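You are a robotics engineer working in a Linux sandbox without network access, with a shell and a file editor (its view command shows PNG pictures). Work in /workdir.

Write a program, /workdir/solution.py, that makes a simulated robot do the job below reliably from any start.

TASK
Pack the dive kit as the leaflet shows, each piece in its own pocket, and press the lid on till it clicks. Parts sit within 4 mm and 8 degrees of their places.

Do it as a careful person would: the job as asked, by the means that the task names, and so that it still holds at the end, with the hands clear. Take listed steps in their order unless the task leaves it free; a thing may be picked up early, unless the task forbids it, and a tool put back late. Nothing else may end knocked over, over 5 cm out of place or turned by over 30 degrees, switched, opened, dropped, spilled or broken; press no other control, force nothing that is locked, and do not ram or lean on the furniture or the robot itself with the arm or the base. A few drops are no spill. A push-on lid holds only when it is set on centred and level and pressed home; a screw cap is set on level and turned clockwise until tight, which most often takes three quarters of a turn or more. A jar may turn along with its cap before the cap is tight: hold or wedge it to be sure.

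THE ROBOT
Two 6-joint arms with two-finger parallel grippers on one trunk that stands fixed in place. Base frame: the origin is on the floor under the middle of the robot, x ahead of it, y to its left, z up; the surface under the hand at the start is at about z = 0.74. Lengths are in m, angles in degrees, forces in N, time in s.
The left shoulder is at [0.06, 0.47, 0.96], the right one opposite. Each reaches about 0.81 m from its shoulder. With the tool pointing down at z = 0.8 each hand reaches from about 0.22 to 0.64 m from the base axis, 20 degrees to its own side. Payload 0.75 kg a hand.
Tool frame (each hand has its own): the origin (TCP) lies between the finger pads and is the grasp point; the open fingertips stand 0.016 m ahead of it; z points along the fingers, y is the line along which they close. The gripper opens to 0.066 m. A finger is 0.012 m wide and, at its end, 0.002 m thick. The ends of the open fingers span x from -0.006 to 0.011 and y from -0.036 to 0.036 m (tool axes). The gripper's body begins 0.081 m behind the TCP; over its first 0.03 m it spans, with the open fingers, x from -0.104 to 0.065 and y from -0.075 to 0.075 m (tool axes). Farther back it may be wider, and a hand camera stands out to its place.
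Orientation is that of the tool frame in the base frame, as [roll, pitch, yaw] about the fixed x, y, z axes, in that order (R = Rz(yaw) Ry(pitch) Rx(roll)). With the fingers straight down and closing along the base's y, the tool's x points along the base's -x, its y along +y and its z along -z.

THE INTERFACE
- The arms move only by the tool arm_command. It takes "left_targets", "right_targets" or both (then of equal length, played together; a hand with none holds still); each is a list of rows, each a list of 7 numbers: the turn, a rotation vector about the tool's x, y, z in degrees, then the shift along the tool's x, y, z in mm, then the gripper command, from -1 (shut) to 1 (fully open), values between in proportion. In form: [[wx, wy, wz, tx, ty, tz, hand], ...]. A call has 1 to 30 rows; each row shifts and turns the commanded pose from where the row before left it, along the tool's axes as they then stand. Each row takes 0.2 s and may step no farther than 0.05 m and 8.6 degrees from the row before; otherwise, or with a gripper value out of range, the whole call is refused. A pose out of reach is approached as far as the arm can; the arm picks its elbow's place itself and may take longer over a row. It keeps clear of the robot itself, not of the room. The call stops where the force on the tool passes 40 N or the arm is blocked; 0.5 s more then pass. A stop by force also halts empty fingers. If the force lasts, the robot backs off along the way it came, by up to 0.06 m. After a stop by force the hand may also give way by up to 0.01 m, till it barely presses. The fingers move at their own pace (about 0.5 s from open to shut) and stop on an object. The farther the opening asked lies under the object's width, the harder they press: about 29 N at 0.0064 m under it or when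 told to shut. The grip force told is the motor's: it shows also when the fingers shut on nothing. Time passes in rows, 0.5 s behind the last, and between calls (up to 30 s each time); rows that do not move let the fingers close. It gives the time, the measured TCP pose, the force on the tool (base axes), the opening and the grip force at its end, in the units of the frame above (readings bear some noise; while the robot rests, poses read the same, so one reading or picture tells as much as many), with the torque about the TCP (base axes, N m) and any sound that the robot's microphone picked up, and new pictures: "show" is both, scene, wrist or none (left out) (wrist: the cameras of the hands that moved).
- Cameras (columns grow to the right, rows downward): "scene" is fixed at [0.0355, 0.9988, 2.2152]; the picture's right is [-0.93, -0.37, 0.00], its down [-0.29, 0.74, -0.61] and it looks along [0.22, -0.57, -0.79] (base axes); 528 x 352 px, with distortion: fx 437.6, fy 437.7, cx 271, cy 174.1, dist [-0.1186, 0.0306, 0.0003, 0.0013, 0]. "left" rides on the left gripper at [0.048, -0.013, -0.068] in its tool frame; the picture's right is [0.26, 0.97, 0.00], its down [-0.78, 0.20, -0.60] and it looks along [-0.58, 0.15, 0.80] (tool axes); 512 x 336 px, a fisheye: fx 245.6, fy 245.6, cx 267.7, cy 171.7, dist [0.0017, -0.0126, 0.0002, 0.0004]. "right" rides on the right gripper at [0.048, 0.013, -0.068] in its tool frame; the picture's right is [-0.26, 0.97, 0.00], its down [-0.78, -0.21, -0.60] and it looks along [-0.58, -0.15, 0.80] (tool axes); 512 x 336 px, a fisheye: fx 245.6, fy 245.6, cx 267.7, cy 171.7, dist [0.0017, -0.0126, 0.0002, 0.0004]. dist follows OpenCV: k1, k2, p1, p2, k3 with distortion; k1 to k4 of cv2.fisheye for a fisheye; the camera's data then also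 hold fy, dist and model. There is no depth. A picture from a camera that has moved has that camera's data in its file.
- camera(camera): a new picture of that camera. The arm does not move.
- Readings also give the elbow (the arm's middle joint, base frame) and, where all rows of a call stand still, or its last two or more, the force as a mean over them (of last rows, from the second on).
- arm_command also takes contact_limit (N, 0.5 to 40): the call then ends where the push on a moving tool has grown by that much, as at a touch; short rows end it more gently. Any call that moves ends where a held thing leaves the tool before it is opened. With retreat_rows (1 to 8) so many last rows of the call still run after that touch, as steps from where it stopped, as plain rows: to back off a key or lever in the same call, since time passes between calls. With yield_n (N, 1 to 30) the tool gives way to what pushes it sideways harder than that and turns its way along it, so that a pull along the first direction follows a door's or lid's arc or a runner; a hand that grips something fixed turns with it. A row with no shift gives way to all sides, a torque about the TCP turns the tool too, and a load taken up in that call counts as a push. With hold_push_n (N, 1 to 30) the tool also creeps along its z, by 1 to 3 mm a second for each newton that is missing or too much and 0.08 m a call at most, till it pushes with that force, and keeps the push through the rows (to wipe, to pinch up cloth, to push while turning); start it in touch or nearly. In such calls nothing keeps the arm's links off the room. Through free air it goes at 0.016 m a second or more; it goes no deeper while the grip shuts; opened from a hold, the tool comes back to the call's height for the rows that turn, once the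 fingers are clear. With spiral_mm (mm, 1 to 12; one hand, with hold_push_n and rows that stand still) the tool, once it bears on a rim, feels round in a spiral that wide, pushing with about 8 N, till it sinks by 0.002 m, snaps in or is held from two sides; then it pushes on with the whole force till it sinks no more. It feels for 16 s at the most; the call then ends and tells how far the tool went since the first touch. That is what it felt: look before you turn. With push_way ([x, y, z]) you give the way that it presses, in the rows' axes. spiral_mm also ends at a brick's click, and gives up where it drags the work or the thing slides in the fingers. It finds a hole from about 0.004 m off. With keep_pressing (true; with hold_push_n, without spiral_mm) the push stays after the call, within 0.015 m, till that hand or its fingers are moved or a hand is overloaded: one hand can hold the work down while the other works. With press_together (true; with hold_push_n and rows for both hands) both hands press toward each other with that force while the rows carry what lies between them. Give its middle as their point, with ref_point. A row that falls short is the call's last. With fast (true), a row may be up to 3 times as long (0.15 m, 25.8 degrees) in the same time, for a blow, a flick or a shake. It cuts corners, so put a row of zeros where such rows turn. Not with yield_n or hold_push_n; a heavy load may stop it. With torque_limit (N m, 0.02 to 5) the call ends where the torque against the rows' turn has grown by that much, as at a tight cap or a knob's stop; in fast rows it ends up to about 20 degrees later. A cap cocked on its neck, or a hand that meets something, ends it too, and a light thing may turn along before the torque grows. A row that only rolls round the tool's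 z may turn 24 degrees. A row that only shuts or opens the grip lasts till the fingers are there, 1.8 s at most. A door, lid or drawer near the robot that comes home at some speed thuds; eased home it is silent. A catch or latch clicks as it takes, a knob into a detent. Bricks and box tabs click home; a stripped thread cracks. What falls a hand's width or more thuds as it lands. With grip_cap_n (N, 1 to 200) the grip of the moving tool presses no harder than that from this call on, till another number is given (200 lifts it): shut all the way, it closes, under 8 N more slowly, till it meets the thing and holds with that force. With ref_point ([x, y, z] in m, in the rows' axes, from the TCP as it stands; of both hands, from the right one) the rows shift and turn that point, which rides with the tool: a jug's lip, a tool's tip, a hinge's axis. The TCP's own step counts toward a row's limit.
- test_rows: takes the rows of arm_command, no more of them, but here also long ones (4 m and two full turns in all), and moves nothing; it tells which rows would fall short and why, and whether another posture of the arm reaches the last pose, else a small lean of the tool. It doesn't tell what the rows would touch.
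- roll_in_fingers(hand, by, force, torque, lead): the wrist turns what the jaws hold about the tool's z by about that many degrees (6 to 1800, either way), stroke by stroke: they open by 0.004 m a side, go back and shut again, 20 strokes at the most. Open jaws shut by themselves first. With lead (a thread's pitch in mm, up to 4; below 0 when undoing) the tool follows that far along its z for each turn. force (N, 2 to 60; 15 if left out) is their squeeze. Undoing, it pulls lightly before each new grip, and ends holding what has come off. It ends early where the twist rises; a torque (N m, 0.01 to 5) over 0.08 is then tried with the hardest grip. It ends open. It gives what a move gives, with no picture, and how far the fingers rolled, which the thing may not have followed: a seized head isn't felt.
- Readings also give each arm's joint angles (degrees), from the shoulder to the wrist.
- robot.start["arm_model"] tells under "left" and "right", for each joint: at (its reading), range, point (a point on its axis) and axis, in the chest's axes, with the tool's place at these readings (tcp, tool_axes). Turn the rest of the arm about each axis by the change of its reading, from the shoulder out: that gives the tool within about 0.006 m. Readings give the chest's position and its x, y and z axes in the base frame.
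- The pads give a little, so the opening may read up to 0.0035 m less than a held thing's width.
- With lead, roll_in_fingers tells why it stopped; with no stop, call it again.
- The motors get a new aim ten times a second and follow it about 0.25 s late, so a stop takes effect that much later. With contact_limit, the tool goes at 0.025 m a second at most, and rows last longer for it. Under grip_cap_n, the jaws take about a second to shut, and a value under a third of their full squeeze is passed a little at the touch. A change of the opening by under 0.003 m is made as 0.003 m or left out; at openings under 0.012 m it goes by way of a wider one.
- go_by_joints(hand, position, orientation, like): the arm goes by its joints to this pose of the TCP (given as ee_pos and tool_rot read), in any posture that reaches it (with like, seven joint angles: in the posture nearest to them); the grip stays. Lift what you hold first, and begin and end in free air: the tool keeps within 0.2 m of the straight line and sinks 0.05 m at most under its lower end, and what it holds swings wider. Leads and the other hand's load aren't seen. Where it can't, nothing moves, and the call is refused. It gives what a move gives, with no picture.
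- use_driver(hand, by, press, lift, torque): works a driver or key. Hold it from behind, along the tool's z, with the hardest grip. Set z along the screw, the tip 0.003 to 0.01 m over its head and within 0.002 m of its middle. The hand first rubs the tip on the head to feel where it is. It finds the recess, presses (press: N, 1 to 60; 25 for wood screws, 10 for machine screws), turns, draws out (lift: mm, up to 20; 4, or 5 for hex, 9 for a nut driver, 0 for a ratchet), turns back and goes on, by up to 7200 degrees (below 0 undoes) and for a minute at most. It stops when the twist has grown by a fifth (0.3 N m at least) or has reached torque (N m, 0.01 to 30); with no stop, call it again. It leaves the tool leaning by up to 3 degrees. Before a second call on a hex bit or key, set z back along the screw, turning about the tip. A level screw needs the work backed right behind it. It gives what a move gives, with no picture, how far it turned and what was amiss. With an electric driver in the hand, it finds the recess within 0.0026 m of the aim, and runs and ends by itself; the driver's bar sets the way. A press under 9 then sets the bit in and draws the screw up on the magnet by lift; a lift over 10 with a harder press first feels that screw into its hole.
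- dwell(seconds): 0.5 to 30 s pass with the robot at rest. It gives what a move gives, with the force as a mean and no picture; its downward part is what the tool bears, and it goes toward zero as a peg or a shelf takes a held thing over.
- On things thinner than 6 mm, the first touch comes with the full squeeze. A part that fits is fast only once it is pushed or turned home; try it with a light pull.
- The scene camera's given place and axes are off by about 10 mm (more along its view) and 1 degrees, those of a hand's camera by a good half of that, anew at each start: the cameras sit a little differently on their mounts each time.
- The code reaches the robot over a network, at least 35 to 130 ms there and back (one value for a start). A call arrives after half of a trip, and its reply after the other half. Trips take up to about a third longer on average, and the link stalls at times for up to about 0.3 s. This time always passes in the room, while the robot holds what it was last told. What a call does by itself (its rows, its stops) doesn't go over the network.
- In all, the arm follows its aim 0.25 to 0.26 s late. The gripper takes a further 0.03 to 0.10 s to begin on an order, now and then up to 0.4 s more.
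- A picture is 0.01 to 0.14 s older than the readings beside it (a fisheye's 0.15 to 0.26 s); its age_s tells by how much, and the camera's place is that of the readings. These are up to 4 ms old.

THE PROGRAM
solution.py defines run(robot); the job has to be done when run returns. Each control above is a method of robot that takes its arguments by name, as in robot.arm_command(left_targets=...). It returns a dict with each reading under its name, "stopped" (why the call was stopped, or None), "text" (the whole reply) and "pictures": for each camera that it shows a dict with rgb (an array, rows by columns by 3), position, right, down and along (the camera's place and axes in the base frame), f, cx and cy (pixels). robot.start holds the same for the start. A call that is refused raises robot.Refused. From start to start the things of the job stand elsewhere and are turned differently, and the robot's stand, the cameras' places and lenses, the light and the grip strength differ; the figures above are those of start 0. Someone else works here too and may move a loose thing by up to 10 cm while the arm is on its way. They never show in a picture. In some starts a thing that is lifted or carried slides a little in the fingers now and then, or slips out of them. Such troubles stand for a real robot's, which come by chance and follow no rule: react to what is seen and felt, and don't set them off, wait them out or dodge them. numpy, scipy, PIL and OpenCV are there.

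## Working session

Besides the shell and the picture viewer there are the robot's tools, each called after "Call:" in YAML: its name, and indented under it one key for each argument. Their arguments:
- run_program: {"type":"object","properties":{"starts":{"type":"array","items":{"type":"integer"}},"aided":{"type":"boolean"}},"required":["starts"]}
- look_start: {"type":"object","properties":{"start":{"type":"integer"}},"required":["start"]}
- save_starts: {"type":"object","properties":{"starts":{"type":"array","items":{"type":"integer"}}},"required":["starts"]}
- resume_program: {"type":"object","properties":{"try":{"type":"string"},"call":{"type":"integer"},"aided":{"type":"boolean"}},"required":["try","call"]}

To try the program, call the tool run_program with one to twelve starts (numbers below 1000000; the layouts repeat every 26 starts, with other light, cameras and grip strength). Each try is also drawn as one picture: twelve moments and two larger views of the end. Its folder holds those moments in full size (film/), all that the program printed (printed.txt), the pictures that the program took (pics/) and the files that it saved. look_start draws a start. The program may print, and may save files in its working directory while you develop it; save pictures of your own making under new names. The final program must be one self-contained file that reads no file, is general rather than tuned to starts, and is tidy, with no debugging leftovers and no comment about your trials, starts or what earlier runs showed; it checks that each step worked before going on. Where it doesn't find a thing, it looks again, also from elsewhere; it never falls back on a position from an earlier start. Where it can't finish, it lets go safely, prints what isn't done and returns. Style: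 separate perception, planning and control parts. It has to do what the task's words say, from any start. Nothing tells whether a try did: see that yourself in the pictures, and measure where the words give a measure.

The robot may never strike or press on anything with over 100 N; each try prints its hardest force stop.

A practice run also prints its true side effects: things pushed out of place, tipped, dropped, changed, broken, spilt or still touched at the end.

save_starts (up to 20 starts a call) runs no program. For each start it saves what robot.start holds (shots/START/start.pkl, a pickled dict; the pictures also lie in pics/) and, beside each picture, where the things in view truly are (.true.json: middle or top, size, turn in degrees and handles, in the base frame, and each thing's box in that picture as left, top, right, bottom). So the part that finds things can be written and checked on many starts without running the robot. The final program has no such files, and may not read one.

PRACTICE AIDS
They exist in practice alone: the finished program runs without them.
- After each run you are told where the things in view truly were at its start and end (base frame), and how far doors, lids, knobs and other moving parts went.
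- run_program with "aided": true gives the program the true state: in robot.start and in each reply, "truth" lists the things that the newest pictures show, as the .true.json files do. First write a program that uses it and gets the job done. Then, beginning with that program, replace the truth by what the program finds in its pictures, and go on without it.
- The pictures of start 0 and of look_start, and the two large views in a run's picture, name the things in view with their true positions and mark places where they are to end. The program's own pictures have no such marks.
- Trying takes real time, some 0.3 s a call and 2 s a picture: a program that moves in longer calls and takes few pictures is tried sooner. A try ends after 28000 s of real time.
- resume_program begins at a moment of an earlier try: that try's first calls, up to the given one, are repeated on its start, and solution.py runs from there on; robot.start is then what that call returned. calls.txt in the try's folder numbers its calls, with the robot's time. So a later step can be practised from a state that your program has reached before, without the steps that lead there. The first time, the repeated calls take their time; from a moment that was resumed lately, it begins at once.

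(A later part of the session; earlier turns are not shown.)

```bash
cd /workdir; cat src/60_arm.py src/64_worker.py
```

```text
# ======================================================================
# Control: one arm
# ======================================================================

class Setback(Exception):
    """A step did not work out, and has to be tried anew."""


class Arm:
    """Drives one arm in joint space, making up for the friction of its soft joints."""

    MOST_ROWS = 30
    FRICTION = np.array([0.15, 1.1, 0.35, 0.08, 0.15, 0.12])
    SAG = np.array([0.0, 0.0, 0.25, 0.0, 0.15, 0.0])
    SAG_BY_REACH = np.array([0.0, 0.0028, 0.0, 0.0, 0.0, 0.0])
    COMPLIANCE = np.array([0.24, 0.17, 0.12, 0.4, 0.3, 0.4])      # degrees for each N m
    STICKS_WITHIN = np.array([0.15, 0.12, 0.3, 0.0, 0.0, 0.0])

    def __init__(self, robot, side):
        self.robot, self.side = robot, side
        self.kinematics = Kinematics(side)
        self.grip = FULL_OPENING
        self.clicks = 0
        self.read(robot.start)
        self.command = self.joints.copy()
        self.trim = np.zeros(6)
        self.load = 0.0     # N that pull the fingertips down; negative for a push against them
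        picture = robot.start['pictures'][side]
        self.lens = Lens(picture)
        camera = frame(picture['right'], picture['down'], 1000 * np.array(picture['position']))
        camera[:3, :3] = Rotation.from_matrix(camera[:3, :3]).as_matrix()
        self.mount = inverse(self.reading) @ camera
        self.home = self.kinematics.ideal_joints(
            pose((360, -380 * self.kinematics.sign, 980), (0, -15, 0)) @ POINTING_DOWN)
        self.finger_masks = {}
        self.sightings = []

    def read(self, reply):
        self.reading = pose(1000 * np.array(reply[self.side + '_ee_pos']))
        self.reading[:3, :3] = Rotation.from_euler(
            'xyz', reply[self.side + '_tool_rot'], degrees=True).as_matrix()
        self.joints = self.kinematics.ideal_joints(self.reading)
        if np.isnan(self.joints).any():
            self.joints = np.delete(reply[self.side + '_joint angles'], 2)
        self.opening = 1000 * reply[self.side + '_gripper_width']
        self.clicks += any(sound in line for line in reply['text'].splitlines() if line.startswith('heard')
                           for sound in ('snap', 'click'))
        self.reply = reply

    @property
    def tool(self):
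        return self.kinematics.tool(self.joints)

    def rows(self, commands):
        """Rows for arm_command that lead through the joint commands, split where too long."""
        rows, last = [], self.command
        grip = float(np.clip(2 * self.grip / FULL_OPENING - 1, -1, 1))
        for command in commands:
            for count in itertools.count(1):
                tools = self.kinematics.ideal_tool(np.linspace(last, command, count + 1))
                steps = twist_between(np.eye(4), inverse(tools[:-1]) @ tools[1:])
                if norm(steps[:, :3]).max() < 45 and norm(steps[:, 3:]).max() < 8:
                    break
            rows += [[*step[3:].tolist(), *step[:3].tolist(), grip] for step in steps]
            last = command
        return rows

    def send(self, commands, show=False, **options):
        rows = self.rows(commands)
        self.command = np.array(commands[-1])
        for first in range(0, len(rows), self.MOST_ROWS):
            if show and first + self.MOST_ROWS >= len(rows):
                options['show'] = 'wrist'
            targets = {self.side + '_targets': rows[first:first + self.MOST_ROWS]}
            self.read(self.robot.arm_command(**targets, **options))
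            if self.reply['stopped'] or 'out of reach' in self.reply['text']:
                if not self.reply['stopped']:
                    self.kinematics.denied.append(self.command)
                self.command = self.joints.copy()
                raise Setback(self.reply['stopped'] or 'a pose was out of reach')
        if np.abs(self.joints - self.command).max() > 8:
            raise Setback('the arm did not follow')

    def go_by_joints(self, joints):
        """An absolute move, after which the commanded pose is known exactly."""
        tool = self.kinematics.ideal_tool(joints)
        try:
            self.read(self.robot.go_by_joints(
                hand=self.side, position=(tool[:3, 3] / 1000).tolist(),
                orientation=Rotation.from_matrix(tool[:3, :3]).as_euler('xyz', degrees=True).tolist(),
                like=np.insert(joints, 2, 0.0).tolist()))
        except self.robot.Refused:
            return
        self.command = np.array(joints)

    def relax(self):
        """Command the arm to stay where it is, without pressing on anything."""
        self.go_by_joints(self.joints - self.slack(self.joints, 0))

    def slack(self, joints, direction):
        """How far the joints stay from their command when they last moved in these directions."""
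        frames = np.stack(self.kinematics.chain(joints), -3)
        places = frames[..., :3, 3]
        reach = norm((places[..., 4, :] - self.kinematics.shoulder)[..., :2])[..., None]
        axes = np.einsum('...jab,jb->...ja', frames[..., :6, :3, :3], self.kinematics.axes)
        torques = -self.load * np.cross(axes, places[..., 6:, :] - places[..., :6, :])[..., 2] / 1000
        return (self.SAG + self.SAG_BY_REACH * reach + self.COMPLIANCE * torques + self.trim
                - self.FRICTION * direction)

    def follow(self, path, rest=0, show=False, **options):
        """Lead the joints themselves, not just their commands, along a path."""
        path = np.array(path)
        direction = np.tanh(np.diff(path, axis=0, prepend=[self.joints]) / 0.03)
        commands = list(path - self.slack(path, direction))
        self.send(commands + commands[-1:] * rest, show, **options)

    def step_to(self, target, focus, learning=0.4):
        """One short move towards a tool pose, leaving small errors to the wrist's finer joints.

        The focus is the point of the tool's frame whose place counts most.
        """
        change = self.kinematics.joints(target) - self.joints
        if np.isnan(change).any():
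            raise Setback('out of reach')
        free = np.abs(change) >= self.STICKS_WITHIN
        free[1] &= not -0.6 < change[1] < 0
        if not free.all():
            slopes = self.kinematics.jacobian(self.joints)
            slopes[:3] += np.radians(np.cross(slopes[3:].T, self.tool[:3, :3] @ focus)).T
            weights = np.array([1.0, 1.0, 0.3, 0.5, 0.5, 0.8])
            slopes *= weights[:, None]
            damped = np.vstack([slopes[:, free], 0.1 * np.eye(free.sum())])
            wanted = np.append(weights * self.error(target, focus), np.zeros(free.sum()))
            change = np.zeros(6)
            change[free] = np.linalg.lstsq(damped, wanted, rcond=None)[0]
        goal = self.joints + change
        count = int(np.abs(change).max() / 2.5) + 1
        self.follow(np.linspace(self.joints, goal, count + 1)[1:], rest=1)
        self.trim = np.clip(self.trim + learning * free * np.clip(self.joints - goal, -0.5, 0.5), -1, 1)

    def error(self, target, focus):
        """The twist about the focus that would bring the tool to the target."""
        return twist_between(self.tool @ pose(focus), target @ pose(focus))

    def settle(self, target, focus, sideways, upright, tries):
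        """Step until the focus is within tolerances of its target, which widen from try to try."""
        for attempt in range(tries):
            error, leeway = self.error(target, focus), 1 + 0.15 * attempt
            if norm(error[:2]) < leeway * sideways and abs(error[2]) < leeway * upright and norm(error[3:]) < 1.2:
                break
            self.step_to(target, focus)

    def lower(self, target, focus, step, beyond, learning):
        """Step down to a tool pose, aiming up to beyond below it; the height left if something stops it."""
        aim = height = -self.error(target, focus)[2]
        while height > 1.0 and aim > -beyond:
            aim = max(min(aim, height) - step, -beyond if aim < 1.0 else 0.0)
            self.step_to(raised(target, aim), focus, learning)
            before, height = height, -self.error(target, focus)[2]
            if height - aim > 5.5 and before - height < 1.2:
                break
        return height

    def feel_for_opening(self):
        """Let a held thing that bears on a rim search its way in."""
        self.read(self.robot.arm_command(
            **{self.side + '_targets': self.rows([self.command] * 2)},
            hold_push_n=4, spiral_mm=4, push_way=(-self.tool[2, :3]).tolist()))
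        self.relax()

    def rise(self, height, show=False):
        """Go straight up, as far as the arm reaches."""
        path = tool_line(self.kinematics, self.tool, raised(self.tool, height))
        path = path[np.cumprod(self.kinematics.margin(path) > -1) > 0]
        self.follow(path if len(path) else [self.joints], rest=2, show=show)

    def set_grip(self, opening, show=False):
        self.grip = opening
        self.send([self.command] * 4, show)

    def clear_pixels(self, opening):
        """The part of the picture that the fingers leave free."""
        opening = round(opening)
        if opening not in self.finger_masks:
            self.finger_masks[opening] = self.lens.cover(whole_fingers(opening), inverse(self.mount), 3)
        return self.lens.field & ~self.finger_masks[opening]

    def view(self):
        """The picture that came with the last reply."""
        return View(self.reply['pictures'][self.side]['rgb'], self.lens, self.tool @ self.mount,
                    self.clear_pixels(self.opening), self.joints)


# ======================================================================
# Control: looking, picking and placing
# ======================================================================

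@dataclass
class Hold:
    """A part in a hand."""
    part: Part
    arm: Arm
    width: float
    grasp: np.ndarray       # the tool's pose in the part's frame, as taken or as last slid to
    view: View              # of the part in that grasp
    origin: np.ndarray      # the tool's pose when it took the part
    square: bool            # whether the fingers lie flat on the part


class Worker:
    """Moves one arm at a time among the things on the table."""

    LOOK_OUTS = [(500, 0), (500, 160), (500, -160), (380, 0)]

    def __init__(self, robot):
        self.arms = [Arm(robot, side) for side in ('left', 'right')]
        self.bench = Bench(pose((*self.LOOK_OUTS[0], FOAM_TOP), (0, 0, -90)))
        self.active, self.hold = None, None
        self.surveyed_from = []

    def travel(self, arm, joints, opening=None, show=False):
        """Go round all known things to some joint values, with the other arm parked."""
        if self.active not in (None, arm):
            self.park()
        self.active = arm
        obstacles = self.bench.obstacles(self.hold and self.hold.part)
        centres, radii = gripper_balls(opening or arm.opening)
        if opening:
            if clearance(arm.tool[None], (centres, radii), obstacles)[0] < 8:
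                arm.rise(30)
            arm.grip = opening
        if self.hold:
            held, sizes = self.hold.part.kind.shape.balls
            centres, radii = np.vstack([centres, carry(inverse(self.hold.grasp), held)]), np.append(radii, sizes)
        route = plan_route(arm.kinematics, arm.joints, joints, (centres, radii), obstacles)
        arm.follow(route, rest=3 if show else 0, show=show)
        return arm.view() if show else None

    def hover(self, arm, tool, opening=None):
        """Go to just above a tool pose and look."""
        joints = arm.kinematics.joints(tool)
        if np.isnan(joints).any():
            raise Setback('the place is out of reach')
        view = self.travel(arm, joints, opening, show=True)
        arm.go_by_joints(arm.command)
        return view

    def park(self):
        if self.active:
            self.travel(self.active, self.active.home, FULL_OPENING)
            self.active = None

    def tour(self, arm, stops):
        """Views from those of the stops that the arm gets to."""
        stops = list(stops)
        while stops:
            nearest = np.abs(np.array(stops) - arm.joints).max(1).argmin()
            try:
                yield self.travel(arm, stops.pop(nearest), FULL_OPENING, show=True)
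            except Setback as setback:
                self.recover(setback)

    def get_ready(self):
        """Calibrate the cameras and the arms, and find the case; returns the views of it."""
        for arm in self.arms:
            arm.go_by_joints(arm.home)
            pictures = []
            for opening in (16.0, 40.0, FULL_OPENING):
                arm.set_grip(opening, show=True)
                pictures.append((arm.reply['pictures'][arm.side]['rgb'], arm.opening))
            arm.mount, arm.finger_masks = find_mount(arm.lens, arm.mount, pictures), {}
        taken = [(arm, view) for arm in self.arms for view in self.sight_case(arm)]
        case, misfits = calibrate(self.arms, self.bench.case)
        for arm, some in zip(self.arms, np.split(misfits, [len(self.arms[0].sightings)])):
            arm.sightings = [sighting for sighting, misfit in zip(arm.sightings, some)
                             if misfit < max(3.0, 2.5 * np.median(some))]
        self.bench = Bench(calibrate(self.arms, case)[0])
        for arm, view in taken:
            view.camera = arm.kinematics.tool(view.joints) @ arm.mount
        return [view for _, view in taken]

    def sight_case(self, arm):
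        """Look out for the case, then see it from many postures of one arm."""
        def note(view, fit):
            if fit.quality > 0.6:
                arm.sightings.append(Sighting(view, fit))
                level = pose((*fit.pose[:2, 3], FOAM_TOP), (0, 0, heading(fit.pose[:3, 0])))
                self.bench = Bench(calibrate([arm], level)[0])

        for x, y in self.LOOK_OUTS:
            stops = viewpoints(arm, np.array([x, y, FOAM_TOP]), 300, self.bench.obstacles(), 59.0)
            if len(stops) and not arm.sightings:
                upright = arm.kinematics.tool(stops)[:, 2, 2]
                for view in self.tour(arm, [stops[(np.abs(stops[:, 5]) / 90 + 3 * upright).argmin()]]):
                    note(view, find_case(view))
        if not arm.sightings:
            raise Setback('the case is nowhere to be seen')
        target = self.bench.case[:3, 3] - 25 * arm.kinematics.sign * Y_AXIS
        stops = np.vstack([viewpoints(arm, target, distance, self.bench.obstacles(), 59.0, 24.0)
                           for distance in (170, 230)])
        views = []
        for view in self.tour(arm, stops[most_varied(stops * (3, 3, 2, 1, 1, 0.5), 9)]):
            note(view, acquire_case(view, self.bench.case))
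            views.append(view)
        return views

    def survey(self, distance):
        """Views of the whole table, from other places than last time."""
        points = self.bench.open_ground(25.0, 12.0)
        across = carry(inverse(self.bench.frame), points)[:, 0]
        views = []
        for arm, side, count in zip(self.arms, (across < 60, across > -60), (4, 8)):
            targets = points[side][most_varied(points[side], 3 * count)]
            stops = covering_views(arm, points[side], targets, distance, self.bench.obstacles() + [self.ceiling()],
                                   count, self.surveyed_from)
            views += self.tour(arm, stops)
        self.surveyed_from = [view.camera[:3, 3] for view in views]
        return views

    def ceiling(self):
        """A body that stands for whatever may be on the table unseen."""
        return TABLE, raised(self.bench.frame, 60.0)

    def inspect(self, place, radius=20.0, distance=150.0, count=2):
        """Views of the surroundings of a place, by the arm that is best placed for them."""
        obstacles = self.bench.obstacles() + [self.ceiling()] * bool(self.bench.missing())
        arm = max(self.arms, key=lambda arm: 25 * (arm is self.active) + min(
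            60, len(viewpoints(arm, place, 1.25 * distance, obstacles, 33.0))))
        points = place + level_shifts(radius, radius / 3)
        targets = [place] if radius < 50 else place + level_shifts(radius / 2, radius / 2)
        return list(self.tour(arm, covering_views(arm, points, targets, distance, obstacles, count)))

    def pinch(self, part, pickup):
        """Bring the open fingers down round a part and shut them on it."""
        arm, width = pickup.arm, pickup.width
        tool = part.pose @ pickup.tool
        way_up = unit(Z_AXIS - tool[2, 1] * tool[:3, 1])
        view = self.hover(arm, pose(LIFT * way_up) @ tool, pickup.opening)
        if not part.packed and not self.bench.confirm(part, view):
            raise Setback(f'the {part.kind.name} is not where it was')
        tool = part.pose @ pickup.tool
        for height in (22, 13, 6, 2, 0):
            arm.step_to(pose(height * way_up) @ tool, TIP)
            if arm.error(pose(height * way_up) @ tool, TIP)[2] < -9:
                raise Setback(f'the fingers met something on their way to the {part.kind.name}')
        arm.settle(tool, TIP, 1.0, 1.5, tries=4)
        arm.set_grip(max(width - 10, 0), show=True)
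        if not width - 3.0 < arm.opening < (pickup.opening - 2 if pickup.skew else width + 1.5):
            raise Setback(f'the fingers did not get hold of the {part.kind.name}')

    def pick(self, part, pickup):
        """Take a part and lift it."""
        arm = pickup.arm
        self.pinch(part, pickup)
        part.packed = False
        if pickup.skew:
            grasp = inverse(fit_in_pinch(part, arm.view(), carry(arm.tool, TIP), pickup.skew)) @ arm.tool
        else:
            grasp = squared_up(inverse(part.pose) @ arm.tool, pickup.tool)
        self.hold = Hold(part, arm, pickup.width, grasp, arm.view(), arm.tool, square=not pickup.skew)
        arm.load = part.kind.weight
        arm.rise(LIFT)
        self.check_grip()

    def check_grip(self):
        if self.hold.arm.opening < self.hold.width - 5:
            raise Setback(f'the {self.hold.part.kind.name} slipped out of the fingers')

    def check_hold(self, view):
        """Update the held part's pose from a view; tells whether it has slid in the fingers."""
        self.check_grip()
        hold = self.hold
        tool = hold.arm.kinematics.tool(view.joints)
        fit, slid = fit_in_hand(hold.part.kind.shape, view, tool, hold.grasp, hold.view)
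        hold.part.pose = hold.arm.tool @ inverse(tool) @ fit.pose
        if slid:
            hold.grasp, hold.view = inverse(fit.pose) @ tool, view
        return slid

    def bring_over(self, target):
        """Carry the held part to just above a pose; the view from there, unless the part slid."""
        view = self.hover(self.hold.arm, raised(target @ self.hold.grasp, LIFT))
        return None if self.check_hold(view) else view

    def aim(self, target):
        """The tool pose that puts the held part at a pose, and its snug end in the tool's frame."""
        part, arm = self.hold.part, self.hold.arm
        tool = target @ inverse(part.pose) @ arm.tool
        end = np.append(target[:2, 3], part.kind.shape.bottom(target) + part.kind.lead)
        return tool, carry(inverse(tool), end)

    def put_down(self, site):
        tool, focus = self.aim(site)
        self.hold.arm.lower(raised(tool, 3.0), focus, 9, 0, 0.4)
        if self.hold.arm.lower(tool, focus, 3, 3, 0.0) > 6:
            self.bench.blocked.append(site[:3, 3])
            raise Setback(f'the {self.hold.part.kind.name} met something on its way down')
        self.hold.part.pose = site
        self.let_go()

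    def insert(self, goal, view, offset, patient=True):
        """One try to get the held part down to a pose in the case; tells whether it went in.

        Unless patient, a part that stops short counts as in if it is well past the rim.
        """
        arm, kind = self.hold.arm, self.hold.part.kind
        goal = self.bench.refit_case([view]) @ pose(offset) @ inverse(self.bench.case) @ goal
        tool, focus = self.aim(goal)
        rim = FOAM_TOP - kind.shape.bottom(goal) - kind.lead
        inward = unit((arm.kinematics.shoulder - goal[:3, 3]) * (1, 1, 0))
        beyond = 1 if kind.lead else 6
        arm.clicks = 0
        arm.lower(raised(tool, rim + 4), focus, 6, 0, 0.4)
        for shift in (0.0, 0.7):
            aimed = pose(shift * inward) @ tool
            arm.settle(raised(aimed, rim + 2.5), focus, 0.3, 0.9, tries=14)
            left = arm.lower(aimed, focus, 4, beyond, 0.0)
            on_rim = left > 3.2 and abs(left - rim) < 4
            if not on_rim or arm.clicks:
                break
        if on_rim and kind is not LID:
            arm.feel_for_opening()
            left = arm.lower(tool, focus, 4, beyond, 0.0)
            if norm(arm.error(tool, focus)[:2]) > 4:
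                return False
        if left > (3.2 if patient else max(3.2, rim - 5)) and not (kind is LID and arm.clicks):
            return False
        if kind.lead and left < -2:
            arm.settle(tool, TIP, 0.5, 2.0, tries=4)
        self.hold.part.pose = goal
        return True

    def let_go(self, rise=True):
        arm = self.hold.arm
        arm.load = 0.0
        arm.follow([arm.joints])
        opening, self.hold = opening_for(max(self.hold.width, arm.opening)), None
        arm.set_grip(opening)
        if rise:
            arm.rise(LIFT, show=True)

    def put_back(self):
        """Set the held part down where it was taken from."""
        arm, part, origin = self.hold.arm, self.hold.part, self.hold.origin
        self.hover(arm, raised(origin, LIFT))
        arm.lower(origin, TIP, 5, 3, 0.0)
        part.pose = arm.tool @ inverse(self.hold.grasp)
        self.let_go()

    def press_lid(self, arm, lid):
        """With a finger on either side of the handle, press ever harder; tells whether it clicked."""
        arm.set_grip(30.0)
        try:
            tool = raised(arm.tool, lid.pose[2, 3] + LID_PLATE - carry(arm.tool, TIP)[2])
            arm.lower(tool, TIP, 5, 3, 0.0)
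            touch = arm.joints
            for push in range(8, 39, 5):
                if not arm.clicks:
                    arm.load = -push
                    arm.send([touch - arm.slack(touch, np.eye(6)[1])] * 4)
            arm.load = 0.0
            arm.rise(LIFT + 15)
        except Setback as setback:
            self.recover(setback)
        return arm.clicks > 0

    def recover(self, setback):
        print(f'Setback: {setback}')
        for _ in range(3 * (self.active is not None)):
            try:
                return self.get_clear()
            except Setback as further:
                print(f'Setback: {further}')

    def get_clear(self):
        """Get the hand clear of the work and find out what it holds."""
        arm, hold = self.active, self.hold
        arm.load = max(arm.load, 0.0)
        arm.relax()
        if hold:
            arm.set_grip(arm.grip)
            hold.part.pose = arm.tool @ inverse(hold.grasp)
            if arm.opening < hold.width - 5:
                hold.part.pose[2, 3] = self.bench.level(hold.part.pose[None, :3, 3])[0] + 10
                self.bench.forget(hold.part)
                self.hold, arm.load = None, 0.0
        elif arm.grip < arm.opening - 2:
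            arm.set_grip(opening_for(arm.opening))
        if carry(arm.tool, TIP)[2] < FOAM_TOP + 50:
            arm.rise(LIFT)
```

```bash
cd /workdir; cat src/24_things.py; cat dev/replay.py; cat dev/trace.py; cat dev/x14.py
```

```text
# ======================================================================
# Models: the case and the kit
# ======================================================================

TABLE_TOP = 740.0
BOARD_TOP = 748.0

# The case's frame lies on the foam: x to the right as in the leaflet, y away from the robot.
FOAM_TOP = 788.0
FOAM = rectangle(269.2, 179.6)


@dataclass(frozen=True)
class Pocket:
    x: float
    y: float
    width: float
    length: float
    depth: float
    round: bool = False

    def holds(self, points):
        """Whether points, in the case's frame, lie over the pocket."""
        return (np.abs(points[..., :2] - (self.x, self.y)) < (self.width / 2 + 1, self.length / 2 + 1)).all(-1)

    def edges(self):
        if self.round:
            return [painted(circle(self.width, self.x, self.y), 0, DARK, outside=True, step=3)]
        outline = rectangle(self.width, self.length, self.x, self.y)
        mouth = (self.x, self.y, self.width / 2, self.length / 2, 0)
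        rim = painted(outline, 0, DARK, outside=True, step=4)
        floor = painted(outline, -self.depth, DARK, outside=True, floor=mouth, step=6)
        return [rim, floor] if self.width > 20 else [rim]


POCKETS = {
    'housing': [Pocket(-88, 50, 82.7, 60.8, 22)],
    'camera': [Pocket(-4, 50, 67.7, 48.7, 14)],
    'charger': [Pocket(64, 50, 51.6, 45.6, 14)],
    'light': [Pocket(88, -14, 41.5, 41.5, 16, True)],
    'buckle': [Pocket(x, -66, 41.6, 27.7, 11) for x in (30, 90)],
    'float': [Pocket(-68, -66, 111.7, 30.1, 15)],
    'red filter': [Pocket(-115, -14, 11.4, 53.5, 28)],
    'purple filter': [Pocket(-87, -14, 11.4, 53.5, 28)],
    'orange filter': [Pocket(-59, -14, 11.4, 53.5, 28)],
    'screw': [Pocket(118, y, 11, 11, 27, True) for y in (68, 30)],
    'battery': [Pocket(x, -14, 12.5, 33.5, 19) for x in (-22, 6, 34)],
}


CASE = Shape([box(286, 196, BOARD_TOP - FOAM_TOP, 0)])
CASE.edges = Edges.join([painted(FOAM, 0, DARK, step=6)] + [
    edges for pockets in POCKETS.values() for pocket in pockets for edges in pocket.edges()])

# The fixture that the case sits in and the furniture around it, in the case's frame.
TABLE = box(3000, 3000, -500, TABLE_TOP - FOAM_TOP)
BOARD = box(880, 330, TABLE_TOP - FOAM_TOP, BOARD_TOP - FOAM_TOP, x=50, y=-18)
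CRADLE = box(304, 214, BOARD_TOP - FOAM_TOP, -24)
RACK = box(210, 70, BOARD_TOP - FOAM_TOP, -24, x=293, y=-10)
SCREW_BLOCK = box(80, 34, BOARD_TOP - FOAM_TOP, -18, x=435, y=-74)
SIDE_WALL = box(400, 3000, -500, 1000, x=870)
SLOTS = ([Pocket(x, -10, 13, 55, 12) for x in (210, 240, 270)]
         + [Pocket(x, -10, 14, 35, 12) for x in (315, 345, 375)])
TABLE_SPAN = np.array([(-470.0, -215.0), (660.0, 360.0)])

# The room that the robot keeps about its own trunk, in the base frame.
TRUNK = box(344, 3000, 0, 2000)

# The leaflet's stand, from the middle of its foot, and the room left for it until it is found.
LEAFLET = Shape([Solid([(x, y, z) for x in (-210, 210) for y, z in ((-2.8, 0), (150, 265), (195, 0))])])
LEAFLET.edges = painted(rectangle(420, 300, 0, 150), 0, WHITE, pose((0, 0, 5), (60, 0, 0)), step=10)
LEAFLET_ROOM = Solid([(x, y, z) for x in (-260, 330)
                      for y, z in ((135, -48), (285, 220), (520, 220), (520, -48))])


@dataclass(frozen=True)
class Grip:
    """A block of a part whose two faces across an axis the fingers may take."""
    low: tuple
    high: tuple
    axis: int
    cost: float = 0.0
    room: float = 1.5       # the least distance of the open fingers from the rest of the part

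    @property
    def middle(self):
        return np.mean([self.low, self.high], 0)

    @property
    def width(self):
        return self.high[self.axis] - self.low[self.axis]


UPRIGHT, UPSIDE_DOWN = np.eye(4), about(X_AXIS, 180)
ON_SIDE = [about(X_AXIS, 90), about(X_AXIS, -90)]
ON_END = [about(Y_AXIS, 90), about(Y_AXIS, -90)]
ROUND = 24
LENS_GRIP_COST = 9.0


@dataclass(eq=False)
class Kind:
    """A kind of part. Its frame lies in its middle, with z up as it sits in its pocket."""
    name: str
    tone: int
    shape: Shape
    grips: list
    folds: int              # it looks the same after this fraction of a turn about its z
    rests: list             # ways to lie on a flat top, the usual ones first
    usual_rests: int = 1
    turn: float = 0.0       # about z, from the case's frame to the packed part's
    lead: float = 0.0       # length of a thin end that enters the pocket ahead of the snug part
    probes: tuple = (12,)   # heights over a top at which it tells best from the shadows there
    flips: tuple = ()       # turns after which only its markings tell the difference
    contacts: float = 0.0   # length of a row of gold contacts along the middle of its underside
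    faint: float = 0.0      # share of its outline that is lost where it mirrors its surroundings
    weight: float = 0.0     # in N, where it is enough to bend the arm

    @property
    def twins(self):
        return about(Z_AXIS, np.arange(self.folds) * 360 / self.folds)

    def nearest_up(self, placed, usual=False):
        """Of the part's axes that point up in some rest, or some usual one, the steepest at a pose."""
        rests = self.rests[:self.usual_rests] if usual else self.rests
        ups = np.array([rest[2, :3] for rest in rests]) @ np.swapaxes(self.twins[:, :3, :3], 1, 2)
        ups = ups.reshape(-1, 3) @ placed[:3, :3].T
        return ups[ups[:, 2].argmax()]


def housing():
    latch = painted(rectangle(21.8, 21.4, 0, -5.4), 40.2, DARK, frame(-Y_AXIS, Z_AXIS))
    ring = painted(circle(23.4, 15.2), 19.7, DARK, outside=True)
    shape = Shape([box(80.4, 58.3, -20, 11, SILVER, 5.7), box(33.5, 33.5, 6, 19.7, DARK, 4.2, 15.2)],
                  [ring, latch])
    grips = [Grip((-37, -29, -17), (37, 29, 9), 1), Grip((-37, -26, -20), (-6, 26, 11), 2, 2),
             Grip((-1.5, -7, 11), (31.9, 7, 17.4), 0, LENS_GRIP_COST, -0.5)]
    rests = [UPRIGHT, *ON_END, *ON_SIDE, UPSIDE_DOWN, about(Y_AXIS, -13) @ UPSIDE_DOWN]
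    return Kind('housing', SILVER, shape, grips, 1, rests, probes=(36, 20), faint=0.07)


def action_camera():
    rings = [painted(circle(23.4, 15, -4.1), 15.8, DARK, outside=True),
             painted(circle(18.4, 15, -4.1), 15.8, DARK)]
    shape = Shape([box(65.7, 45.7, -15.5, 9.6, DARK, 3.5), box(26.7, 26.7, 7, 15.8, DARK, 2.2, 15, -4.1)],
                  rings)
    grips = [Grip((-31, -23, -14), (31, 23, 8), 1), Grip((-31, -21, -15.5), (-3, 21, 9.5), 2, 2),
             Grip((1.7, -8, 9.4), (28.3, 2, 15), 0, LENS_GRIP_COST, -0.7)]
    rests = [UPRIGHT, *ON_END, *ON_SIDE, about(Y_AXIS, -10) @ UPSIDE_DOWN]
    return Kind('camera', DARK, shape, grips, 1, rests, probes=(20,))


def charger():
    slots = [painted(rectangle(33.6, 11.6, 0, y), 14, DARK) for y in (9, -9)]
    grips = [Grip((-23, -22, -12), (23, 22, 12), 1), Grip((-25, -20, -12), (25, 20, 12), 0)]
    return Kind('charger', WHITE, Shape([box(50, 44, -14, 14, WHITE, 4.1)], slots), grips, 2,
                [UPRIGHT, ON_SIDE[0], ON_END[0], UPSIDE_DOWN], probes=(22,), flips=(UPSIDE_DOWN,))


def dive_light():
    shape = Shape([cylinder(39.6, -15, 14.3, GREEN, 1.5, sides=32)],
                  [painted(circle(32.4, sides=32), 15, GREEN, outside=True)])
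    return Kind('light', GREEN, shape, [Grip((-4, -20, -14), (4, 20, 13.5), 1)], ROUND,
                [UPRIGHT, ON_SIDE[0], UPSIDE_DOWN], flips=(UPSIDE_DOWN,))


def buckle():
    prongs = [box(15.2, 2.9, -1.5, 12.6, BLUE, 0.8, 0, y) for y in (-6.35, 0, 6.35)]
    grips = [Grip((-7.5, -7.8, -1), (7.5, 7.8, 12.6), 1), Grip((-7.6, -7.8, -1), (7.6, 7.8, 12.6), 0, 0.5),
             Grip((-19, -13, -13), (19, 13, -0.5), 1), Grip((-20, -12, -13), (20, 12, -0.5), 0)]
    return Kind('buckle', BLUE, Shape([box(39.6, 25.6, -13, -0.4, BLUE, 1.9), *prongs]), grips, 2,
                [UPRIGHT, ON_SIDE[0], ON_END[0], UPSIDE_DOWN])


def dive_float():
    bands = Edges.join([painted(rectangle(4.5, 14, x), 14, DARK, about(X_AXIS, roll))
                        for x in (-30, 30) for roll in range(0, 360, 90)])
    shape = Shape([box(109.5, 27.5, -14, 14, YELLOW, 6.6)], [bands[np.abs(bands.tangent[:, 0]) < 0.5]])
    return Kind('float', YELLOW, shape, [Grip((-50, -14, -11), (50, 14, 11), 1)], 2, [UPRIGHT])


def colour_filter(name, tone):
    grips = [Grip((-25, -5, -21), (25, 5, 21), 1), Grip((-26, -5, -21), (26, 5, 21), 0, 1)]
    return Kind(name, tone, Shape([box(51.5, 9.7, -22, 22, tone, 2.1)]), grips, 2,
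                [UPRIGHT, ON_SIDE[0], ON_END[0]], turn=90)


def knob_screw():
    shape = Shape([cylinder(25.2, 9.8, 22.5, DARK, 2.3), cylinder(9.5, -6, 10.3, DARK, 0.3, sides=16),
                   cylinder(4.5, -22, -5.5, ANY, 0.3, sides=12)], step=2)
    return Kind('screw', DARK, shape, [Grip((-5, -12.5, 9.8), (5, 12.5, 22.5), 1)], ROUND,
                [ON_SIDE[0], UPSIDE_DOWN, about(X_AXIS, 72)], usual_rests=3, lead=16)


def battery():
    labels = [painted(rectangle(26.6, 19.4, 0, -3.9), 5.45, DARK, frame(way * X_AXIS, Z_AXIS))
              for way in (1, -1)]
    grips = [Grip((-15.5, -5.5, -16.5), (15.5, 5.5, 16.5), 1),
             Grip((-16, -5.5, -16.5), (16, 5.5, 16.5), 0, 1)]
    return Kind('battery', WHITE, Shape([box(31.8, 10.9, -17, 16.9, WHITE, 1.2)], labels), grips, 2,
                [UPRIGHT, ON_SIDE[0], ON_END[0], UPSIDE_DOWN], usual_rests=2, turn=90, probes=(12, 30),
                flips=(*ON_END, UPSIDE_DOWN), contacts=10)


LID_PLATE = 7.5                 # the top of the lid's plate, in the lid's frame
LID_SEAT = pose((0, 0, 25))     # the lid as it lies on the case, before it is pressed home


def clear_lid():
    handle = [box(95.3, 15.6, 20, 31, DARK, 2.3)] + [box(11.6, 15.6, 3, 22, DARK, 2.3, x) for x in (-42, 42)]
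    gasket = ([box(250, 1.8, -30.5, -25.2, DIM, 0.85, 0, y) for y in (98, -98)]
              + [box(1.8, 160, -30.5, -25.2, DIM, 0.85, x) for x in (143, -143)])
    shape = Shape([*handle, *gasket, box(286, 196, -31, LID_PLATE, CLEAR)])
    edges = shape.edges
    edges.crisp[:] = False
    sparse = np.arange(len(edges.point)) % 3 == 0
    shape.edges = edges[((edges.tone == DARK) & (edges.point[:, 2] > 8)) | ((edges.tone == DIM) & sparse)]
    return Kind('lid', DARK, shape, [Grip((-28, -7.8, 20), (28, 7.8, 31), 1)], 2, [UPRIGHT],
                probes=(58,), weight=4.5)


# The kit in the leaflet's order.
KIT = [housing(), action_camera(), charger(), dive_light(), buckle(), dive_float(),
       colour_filter('red filter', RED), colour_filter('purple filter', PURPLE),
       colour_filter('orange filter', ORANGE), battery(), knob_screw()]
LID = clear_lid()


def seat_in(pocket, kind):
    """The pose of a packed part in the case's frame."""
    return pose((pocket.x, pocket.y, -pocket.depth - kind.shape.low[2]), (0, 0, kind.turn))


@dataclass(eq=False)
class Part:
    kind: Kind
    pose: np.ndarray
    packed: bool = False
    quality: float = 1.0    # of the last fit to a picture
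"""offline access to a traced run"""
from data import *
KN={k.name:k for k in KIT+[LID]}
def kind_of(name): return ([k for n,k in KN.items() if n in name]+[None])[0]
class Run:
    def __init__(s,run):
        s.log,s.marks=pickle.load(open(glob.glob(f'/workdir/runs/{run}*/log.pkl')[0],'rb')); st=s.log[0]['reply']
        s.arms={h:Arm(FakeRobot(st),h) for h in ('left','right')}; m=s.marks[0]; s.gauge=m['gauge']; s.frame=m['frame']
        for h,a in s.arms.items():
            d=m['arms'][h]; a.mount=d['mount']; a.kinematics.offsets,a.kinematics.stand,a.kinematics.flange=d['offsets'],d['stand'],d['flange']
    def mark(s,call): return [m for m in s.marks if m['call']<=call][-1]
    def bench(s,call=None,m=None):
        m=m or s.mark(call); b=Bench(m['frame']); b.case=m['case']; b.leaflet=(LEAFLET if m['leaflet'][0] else LEAFLET_ROOM,m['leaflet'][1])
        b.parts=[Part(KN[n],P.copy(),pk,q) for n,P,pk,q in m['parts']]; return b
    def view(s,i):
        r=s.log[i]['reply']; h=[h for h in r['pictures'] if h!='scene'][0]; a=s.arms[h]; a.read(r); v=a.view(); v.call=i; v.arm=a; v.tool=a.tool; return v
    def pics(s,tag='',lo=1,hi=10**9): return [i for i,l in enumerate(s.log) if lo<=i<=hi and l['reply'] and l['reply'].get('pictures') and tag in l['tag']]
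    def views(s,tag='',lo=1,hi=10**9): return [s.view(i) for i in s.pics(tag,lo,hi)]
    def truth(s,call=10**9):
        T={}
        for l in s.log[:call+1]:
            for t in (l['reply'] or {}).get('truth',[]): T[t['name']]=t
        return T
    def things(s,call=10**9):
        T=[]
        for l in s.log[:call+1]:
            for t in (l['reply'] or {}).get('truth',[]):
                if kind_of(t['name']): T=[u for u in T if u['name']!=t['name'] or norm(np.subtract(u['centre'],t['centre']))>0.008]+[t]
        return T
    def place(s,t): return carry(inverse(s.gauge),np.array(t['centre'])*1000)
    def tpose(s,t): return inverse(s.gauge)@tpose(t)
    def loc(s,p): return carry(inverse(s.frame),p).round(0).astype(int)
def save(name,ims,cols=4):
    h=max(i.shape[0] for i in ims); w=max(i.shape[1] for i in ims); rows=(len(ims)+cols-1)//cols; out=np.zeros((rows*h,min(cols,len(ims))*w,3),np.uint8)
    for k,i in enumerate(ims): out[k//cols*h:k//cols*h+i.shape[0],k%cols*w:k%cols*w+i.shape[1]]=i
    cv2.imwrite(f'/workdir/view/{name}.png',out)
def commands(R):
    """per call: side, commanded joints of each row, measured joints at the end"""
    cmd={h:None for h in R.arms}; out={}
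    for i,l in enumerate(R.log):
        r=l['reply']
        if not r or i==0: continue
        if l['name']=='go_by_joints':
            h=l['kw']['hand']; T=pose(np.array(l['kw']['position'])*1000); T[:3,:3]=Rotation.from_euler('xyz',l['kw']['orientation'],degrees=True).as_matrix(); Ts=[T]
        elif l['name']=='arm_command':
            h='left' if 'left_targets' in l['kw'] else 'right'; T=cmd[h]; Ts=[]
            for row in l['kw'][h+'_targets']: T=T@pose(row[3:6],row[:3]); Ts.append(T)
        else: continue
        a=R.arms[h]; a.read(r); cmd[h]=a.reading if r['stopped'] else T
        out[i]=(h,a.kinematics.ideal_joints(np.array(Ts)),a.joints.copy())
    return out
def hand_cases(R):
    """(call, kind, view, tool, grasp, truth) for each in-hand fit"""
    out=[]
    for m in R.marks:
        if m['label']=='hand':
            i=R.pics(hi=m['call'])[-1]; v=R.view(i); k=KN[m['parts'][m['hold'][0]][0]]
            tool=v.arm.tool; P=tool@inverse(m['hold'][1]); T=[t for t in R.log[i]['reply'].get('truth',[]) if kind_of(t['name']) is k]
            out.append((m['call'],k,v,tool,m['hold'][1],min(T,key=lambda t:norm(R.place(t)-P[:3,3])) if T else None))
    return out


import pickle, time, traceback, functools, sys
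np.set_printoptions(suppress=True, precision=1, linewidth=200)
KN={k.name:k for k in KIT+[LID]}
def kind_of(name): return ([k for n,k in KN.items() if n in name]+[None])[0]
class Recorder:
    def __init__(s, robot):
        s.robot=robot; s.start=robot.start; s.Refused=robot.Refused; s.log=[dict(name='start',kw={},reply=robot.start,tag='start')]; s.tag=[]; s.truth=robot.start.get('truth',[]); s.marks=[]; s.t0=time.time(); s.wait=0
    def __getattr__(s, name):
        if name.startswith('__'): raise AttributeError(name)
        def call(**kw):
            t=time.time()
            try: r=getattr(s.robot,name)(**kw)
            except s.Refused as e: say('REFUSED',name,e); s.log.append(dict(name=name,kw=kw,reply=None,tag='refused')); raise
            s.wait+=time.time()-t
            s.log.append(dict(name=name,kw=kw,reply=dict(r),tag='/'.join(s.tag)))
            if r.get('pictures') and 'truth' in r: s.truth=r['truth']
            if r['stopped']: say('STOPPED',r['stopped'])
            for l in r['text'].split('\n'):
                if l.startswith('heard'): say('HEARD',l)
            return r
        return call
REC=None; JOB=None; GAUGE=np.eye(4); OUT=open('trace.txt','w')
def say(*a):
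    print('%4d'%(len(REC.log)-1),*a,file=OUT,flush=True)
def vs(kind,P):
    T=[t for t in REC.truth if kind_of(t['name']) is kind]
    if not T or P is None: return '-'
    P=GAUGE@P; t=min(T,key=lambda t:norm(np.array(t['centre'])*1000-P[:3,3])); e=P[:3,3]-np.array(t['centre'])*1000; tl=angle_between(P[:3,2],Z_AXIS)
    dy=wrap(kind.folds*(heading(P[:3,0])-t['yaw']))/kind.folds if kind.folds<ROUND and t['tilt']<45 else 0
    return 'err%s yaw%.1f tilt%.0f/%d%s'%(e,dy,tl,t['tilt'],' <<<' if norm(e)>3 or abs(dy)>4 or abs(tl-t['tilt'])>5 else '')
def loc(P): return carry(inverse(JOB.bench.frame),P[:3,3]).round(0).astype(int)
def hook(owner,name,after=None,before=None):
    f=owner[name] if isinstance(owner,dict) else getattr(owner,name)
    def g(*a,**k):
        REC.tag.append(name); t=time.time(); w=REC.wait
        try:
            if before: before(*a,**k)
            r=f(*a,**k)
        finally: REC.tag.pop()
        if after: after(r,time.time()-t-(REC.wait-w),*a,**k)
        return r
    if isinstance(owner,dict): owner[name]=g
    else: setattr(owner,name,g)
def snapshot(label):
    w=JOB.worker; b=w.bench
    REC.marks.append(dict(call=len(REC.log)-1,label=label,frame=b.frame,case=b.case,leaflet=(b.leaflet[0] is LEAFLET,b.leaflet[1]),parts=[(p.kind.name,p.pose.copy(),p.packed,p.quality) for p in b.parts],
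        packed=[b.parts.index(p) if p in b.parts else None for p in JOB.packed],active=w.active and w.active.side,gauge=GAUGE,hold=w.hold and (b.parts.index(w.hold.part),w.hold.grasp,w.hold.width,w.hold.origin),
        arms={a.side:dict(mount=a.mount,offsets=a.kinematics.offsets,stand=a.kinematics.stand,flange=a.kinematics.flange,command=a.command.copy(),trim=a.trim.copy(),grip=a.grip) for a in w.arms}))
def ready(r,dt,w):
    global GAUGE
    red=[t for t in REC.start.get('truth',[]) if t['name']=='red filter']
    if red: GAUGE=pose(np.array(red[0]['centre'])*1000+[10,240,14],(0,0,-90))@inverse(w.bench.case)
    say('ready %.0fs'%dt,[len(a.sightings) for a in w.arms],'case',w.bench.case[:3,3],'gauge',twist_between(w.bench.case,GAUGE@w.bench.case),[a.kinematics.offsets for a in w.arms]); snapshot('ready')
def searched(r,dt,b,views,*a,**k):
    new=[p for p in b.parts if not hasattr(p,'told')]
    if new or dt>1: say('search %.0fs'%dt,len(views),'views',k,'missing',[k.name for k in b.missing()])
    for p in new:
        p.told=True; REC_truth=REC.truth
        if len(views)>8: REC.truth=list({(t['name'],tuple(t['centre'])):t for l in REC.log for t in (l['reply'] or {}).get('truth',[])}.values())
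        say('   found',p.kind.name,'%.2f'%p.quality,loc(p.pose),vs(p.kind,p.pose)); REC.truth=REC_truth
    snapshot('search')
def install():
    hook(Worker,'get_ready',ready); hook(Worker,'survey'); hook(Worker,'inspect'); hook(Worker,'sight_case'); hook(Worker,'put_down'); hook(Worker,'let_go'); hook(Worker,'recover',lambda r,dt,w,s:say('recovered; holding',bool(w.hold)))
    hook(Bench,'lean',lambda r,dt,b,p,s:say('  lean %.1f'%norm(r),'REDO' if norm(r)>=Job.MOST_LEAN else '',vs(p.kind,p.pose)))
    hook(Worker,'put_back',before=lambda w:say('PUT BACK'))
    hook(globals(),'find_case',lambda r,dt,v:say('find_case q%.2f %.1fs'%(r.quality,dt),r.pose[:3,3]))
    hook(Bench,'find_leaflet',lambda r,dt,b,v:say('leaflet',r,loc(b.leaflet[1]),'%.0f'%heading((inverse(b.frame)@b.leaflet[1])[:3,0])))
    hook(Bench,'search',searched); hook(Bench,'forget',lambda r,dt,b,p:say('FORGET',p.kind.name,loc(p.pose),vs(p.kind,p.pose)))
    hook(Bench,'remeasure',lambda r,dt,b,p,v:(say('  seen',r,'%.2f %.0fs'%(p.quality,dt),loc(p.pose),vs(p.kind,p.pose)),snapshot('seen')))
    hook(Bench,'confirm',lambda r,dt,b,p,v:say('  confirm',r,vs(p.kind,p.pose)))
    hook(Bench,'fit_at_seat',lambda r,dt,b,p,seat,v:'search' in REC.tag or say('  seat',p.kind.name,len(v),'q%.2f shown%.2f'%(r.quality,r.shown),'off',(r.pose-b.case@seat)[:3,3],vs(p.kind,r.pose)))
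    hook(Bench,'settle_doubt',lambda r,dt,b,p,seat,v:say('  doubt ->',p.packed,'%.0fs'%dt,vs(p.kind,p.pose)))
    hook(Arm,'feel_for_opening',lambda r,dt,a:say('    spiral',' | '.join(l for l in REC.log[-2]['reply']['text'].split('\n') if 'spiral' in l or 'felt' in l or 'touch' in l or 'sank' in l)))
    hook(Job,'fit',lambda r,dt,j,k,s:say('  done' if r else '  FAILED','cpu %.0fs clock %.0f real %.0f'%(dt,[l for l in REC.log if l['reply']][-1]['reply']['clock'],time.time()-REC.t0)),lambda j,k,s:(say('==',k.name),snapshot('fit '+k.name)))
    hook(Job,'check_kit',before=lambda j,strict:(say('== check'),snapshot('check')))
    hook(Worker,'pick',before=lambda w,p,k:say('  pick',k.arm.side,'w%.0f tilt%.0f margin%.0f'%(k.width,angle_between((p.pose@k.tool)[:3,2],-Z_AXIS),k.arm.kinematics.margin(k.arm.kinematics.joints(p.pose@k.tool))),'tip',carry(k.tool,TIP),'SKEW %d'%k.skew if k.skew else ''))
    def inhand(r,dt,shape,view,tool,grasp,earlier):
        h=JOB.worker.hold; say('    hand q%.2f shown%.2f'%(r[0].quality,r[0].shown),'SLID' if r[1] else '','w%.1f'%(h.arm.opening-h.width),twist_between(inverse(grasp),inverse(tool)@r[0].pose),vs(h.part.kind,r[0].pose)); snapshot('hand')
    hook(globals(),'fit_in_hand',inhand)
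    hook(globals(),'fit_in_pinch',lambda r,dt,p,v,t,s:say('    pinch turned',twist_between(p.pose,r),'opening %.1f'%JOB.worker.active.opening,vs(p.kind,r)))
    hook(Worker,'bring_over',before=lambda w,t:say('  to',loc(t),'tilt%.0f/%.0f'%(angle_between(t[:3,2],Z_AXIS),angle_between((t@w.hold.grasp)[:3,2],-Z_AXIS))))
    hook(Worker,'insert',lambda r,dt,w,g,v,o,p:say('    insert',r,o))
    hook(Worker,'press_lid',lambda r,dt,w,a,l:say('    press',r))
    hook(Arm,'lower',lambda r,dt,a,t,f,step,beyond,l:beyond and say('    lower left %.1f'%r,a.error(t,f)))
_run=run; _Job=Job; _print=print
def print(*a,**k):
    if 'file' not in k: say('PRINT',*a)
    _print(*a,**k)
def run(robot):
    global REC
    REC=Recorder(robot); init=Job.__init__
    def newinit(s,r):
        global JOB
        init(s,r); JOB=s
        if 'RESUME' in globals(): RESUME(s)
    Job.__init__=newinit; install()
    try: _run(REC)
    except Exception: say(traceback.format_exc()); _print('CRASH',traceback.format_exc()[-300:])
    finally: pickle.dump((REC.log,REC.marks),open('log.pkl','wb'))
from replay import *
R=Run('028_start1'); K=KN['housing']
ims=[]
for lo,hi in((1,46),(47,60),(61,62),(63,93),(94,98)):
    b=R.bench(hi); b.parts=[p for p in b.parts if p.kind is not K]
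    t=[t for t in R.things(hi) if 'housing' in t['name']][-1]; P=R.place(t)
    V=R.views('',lo,hi)
    f=b.identify(K,P+(0,0,8),V,thorough=False); g=b.fit_resting(K,f.pose,b.best_views(V,P)); print(t['centre'],t['tilt'],'identify at truth q%.2f raw %.2f'%(f.quality,g.quality),R.loc(f.pose[:3,3]),angle_between(f.pose[:3,2],Z_AXIS))
    for v in b.best_views(V,P)[:3]: ims.append(draw(v,[(K.shape,f.pose)],2,crop=200,others=b.screens()))
save('c18',ims,4)
```

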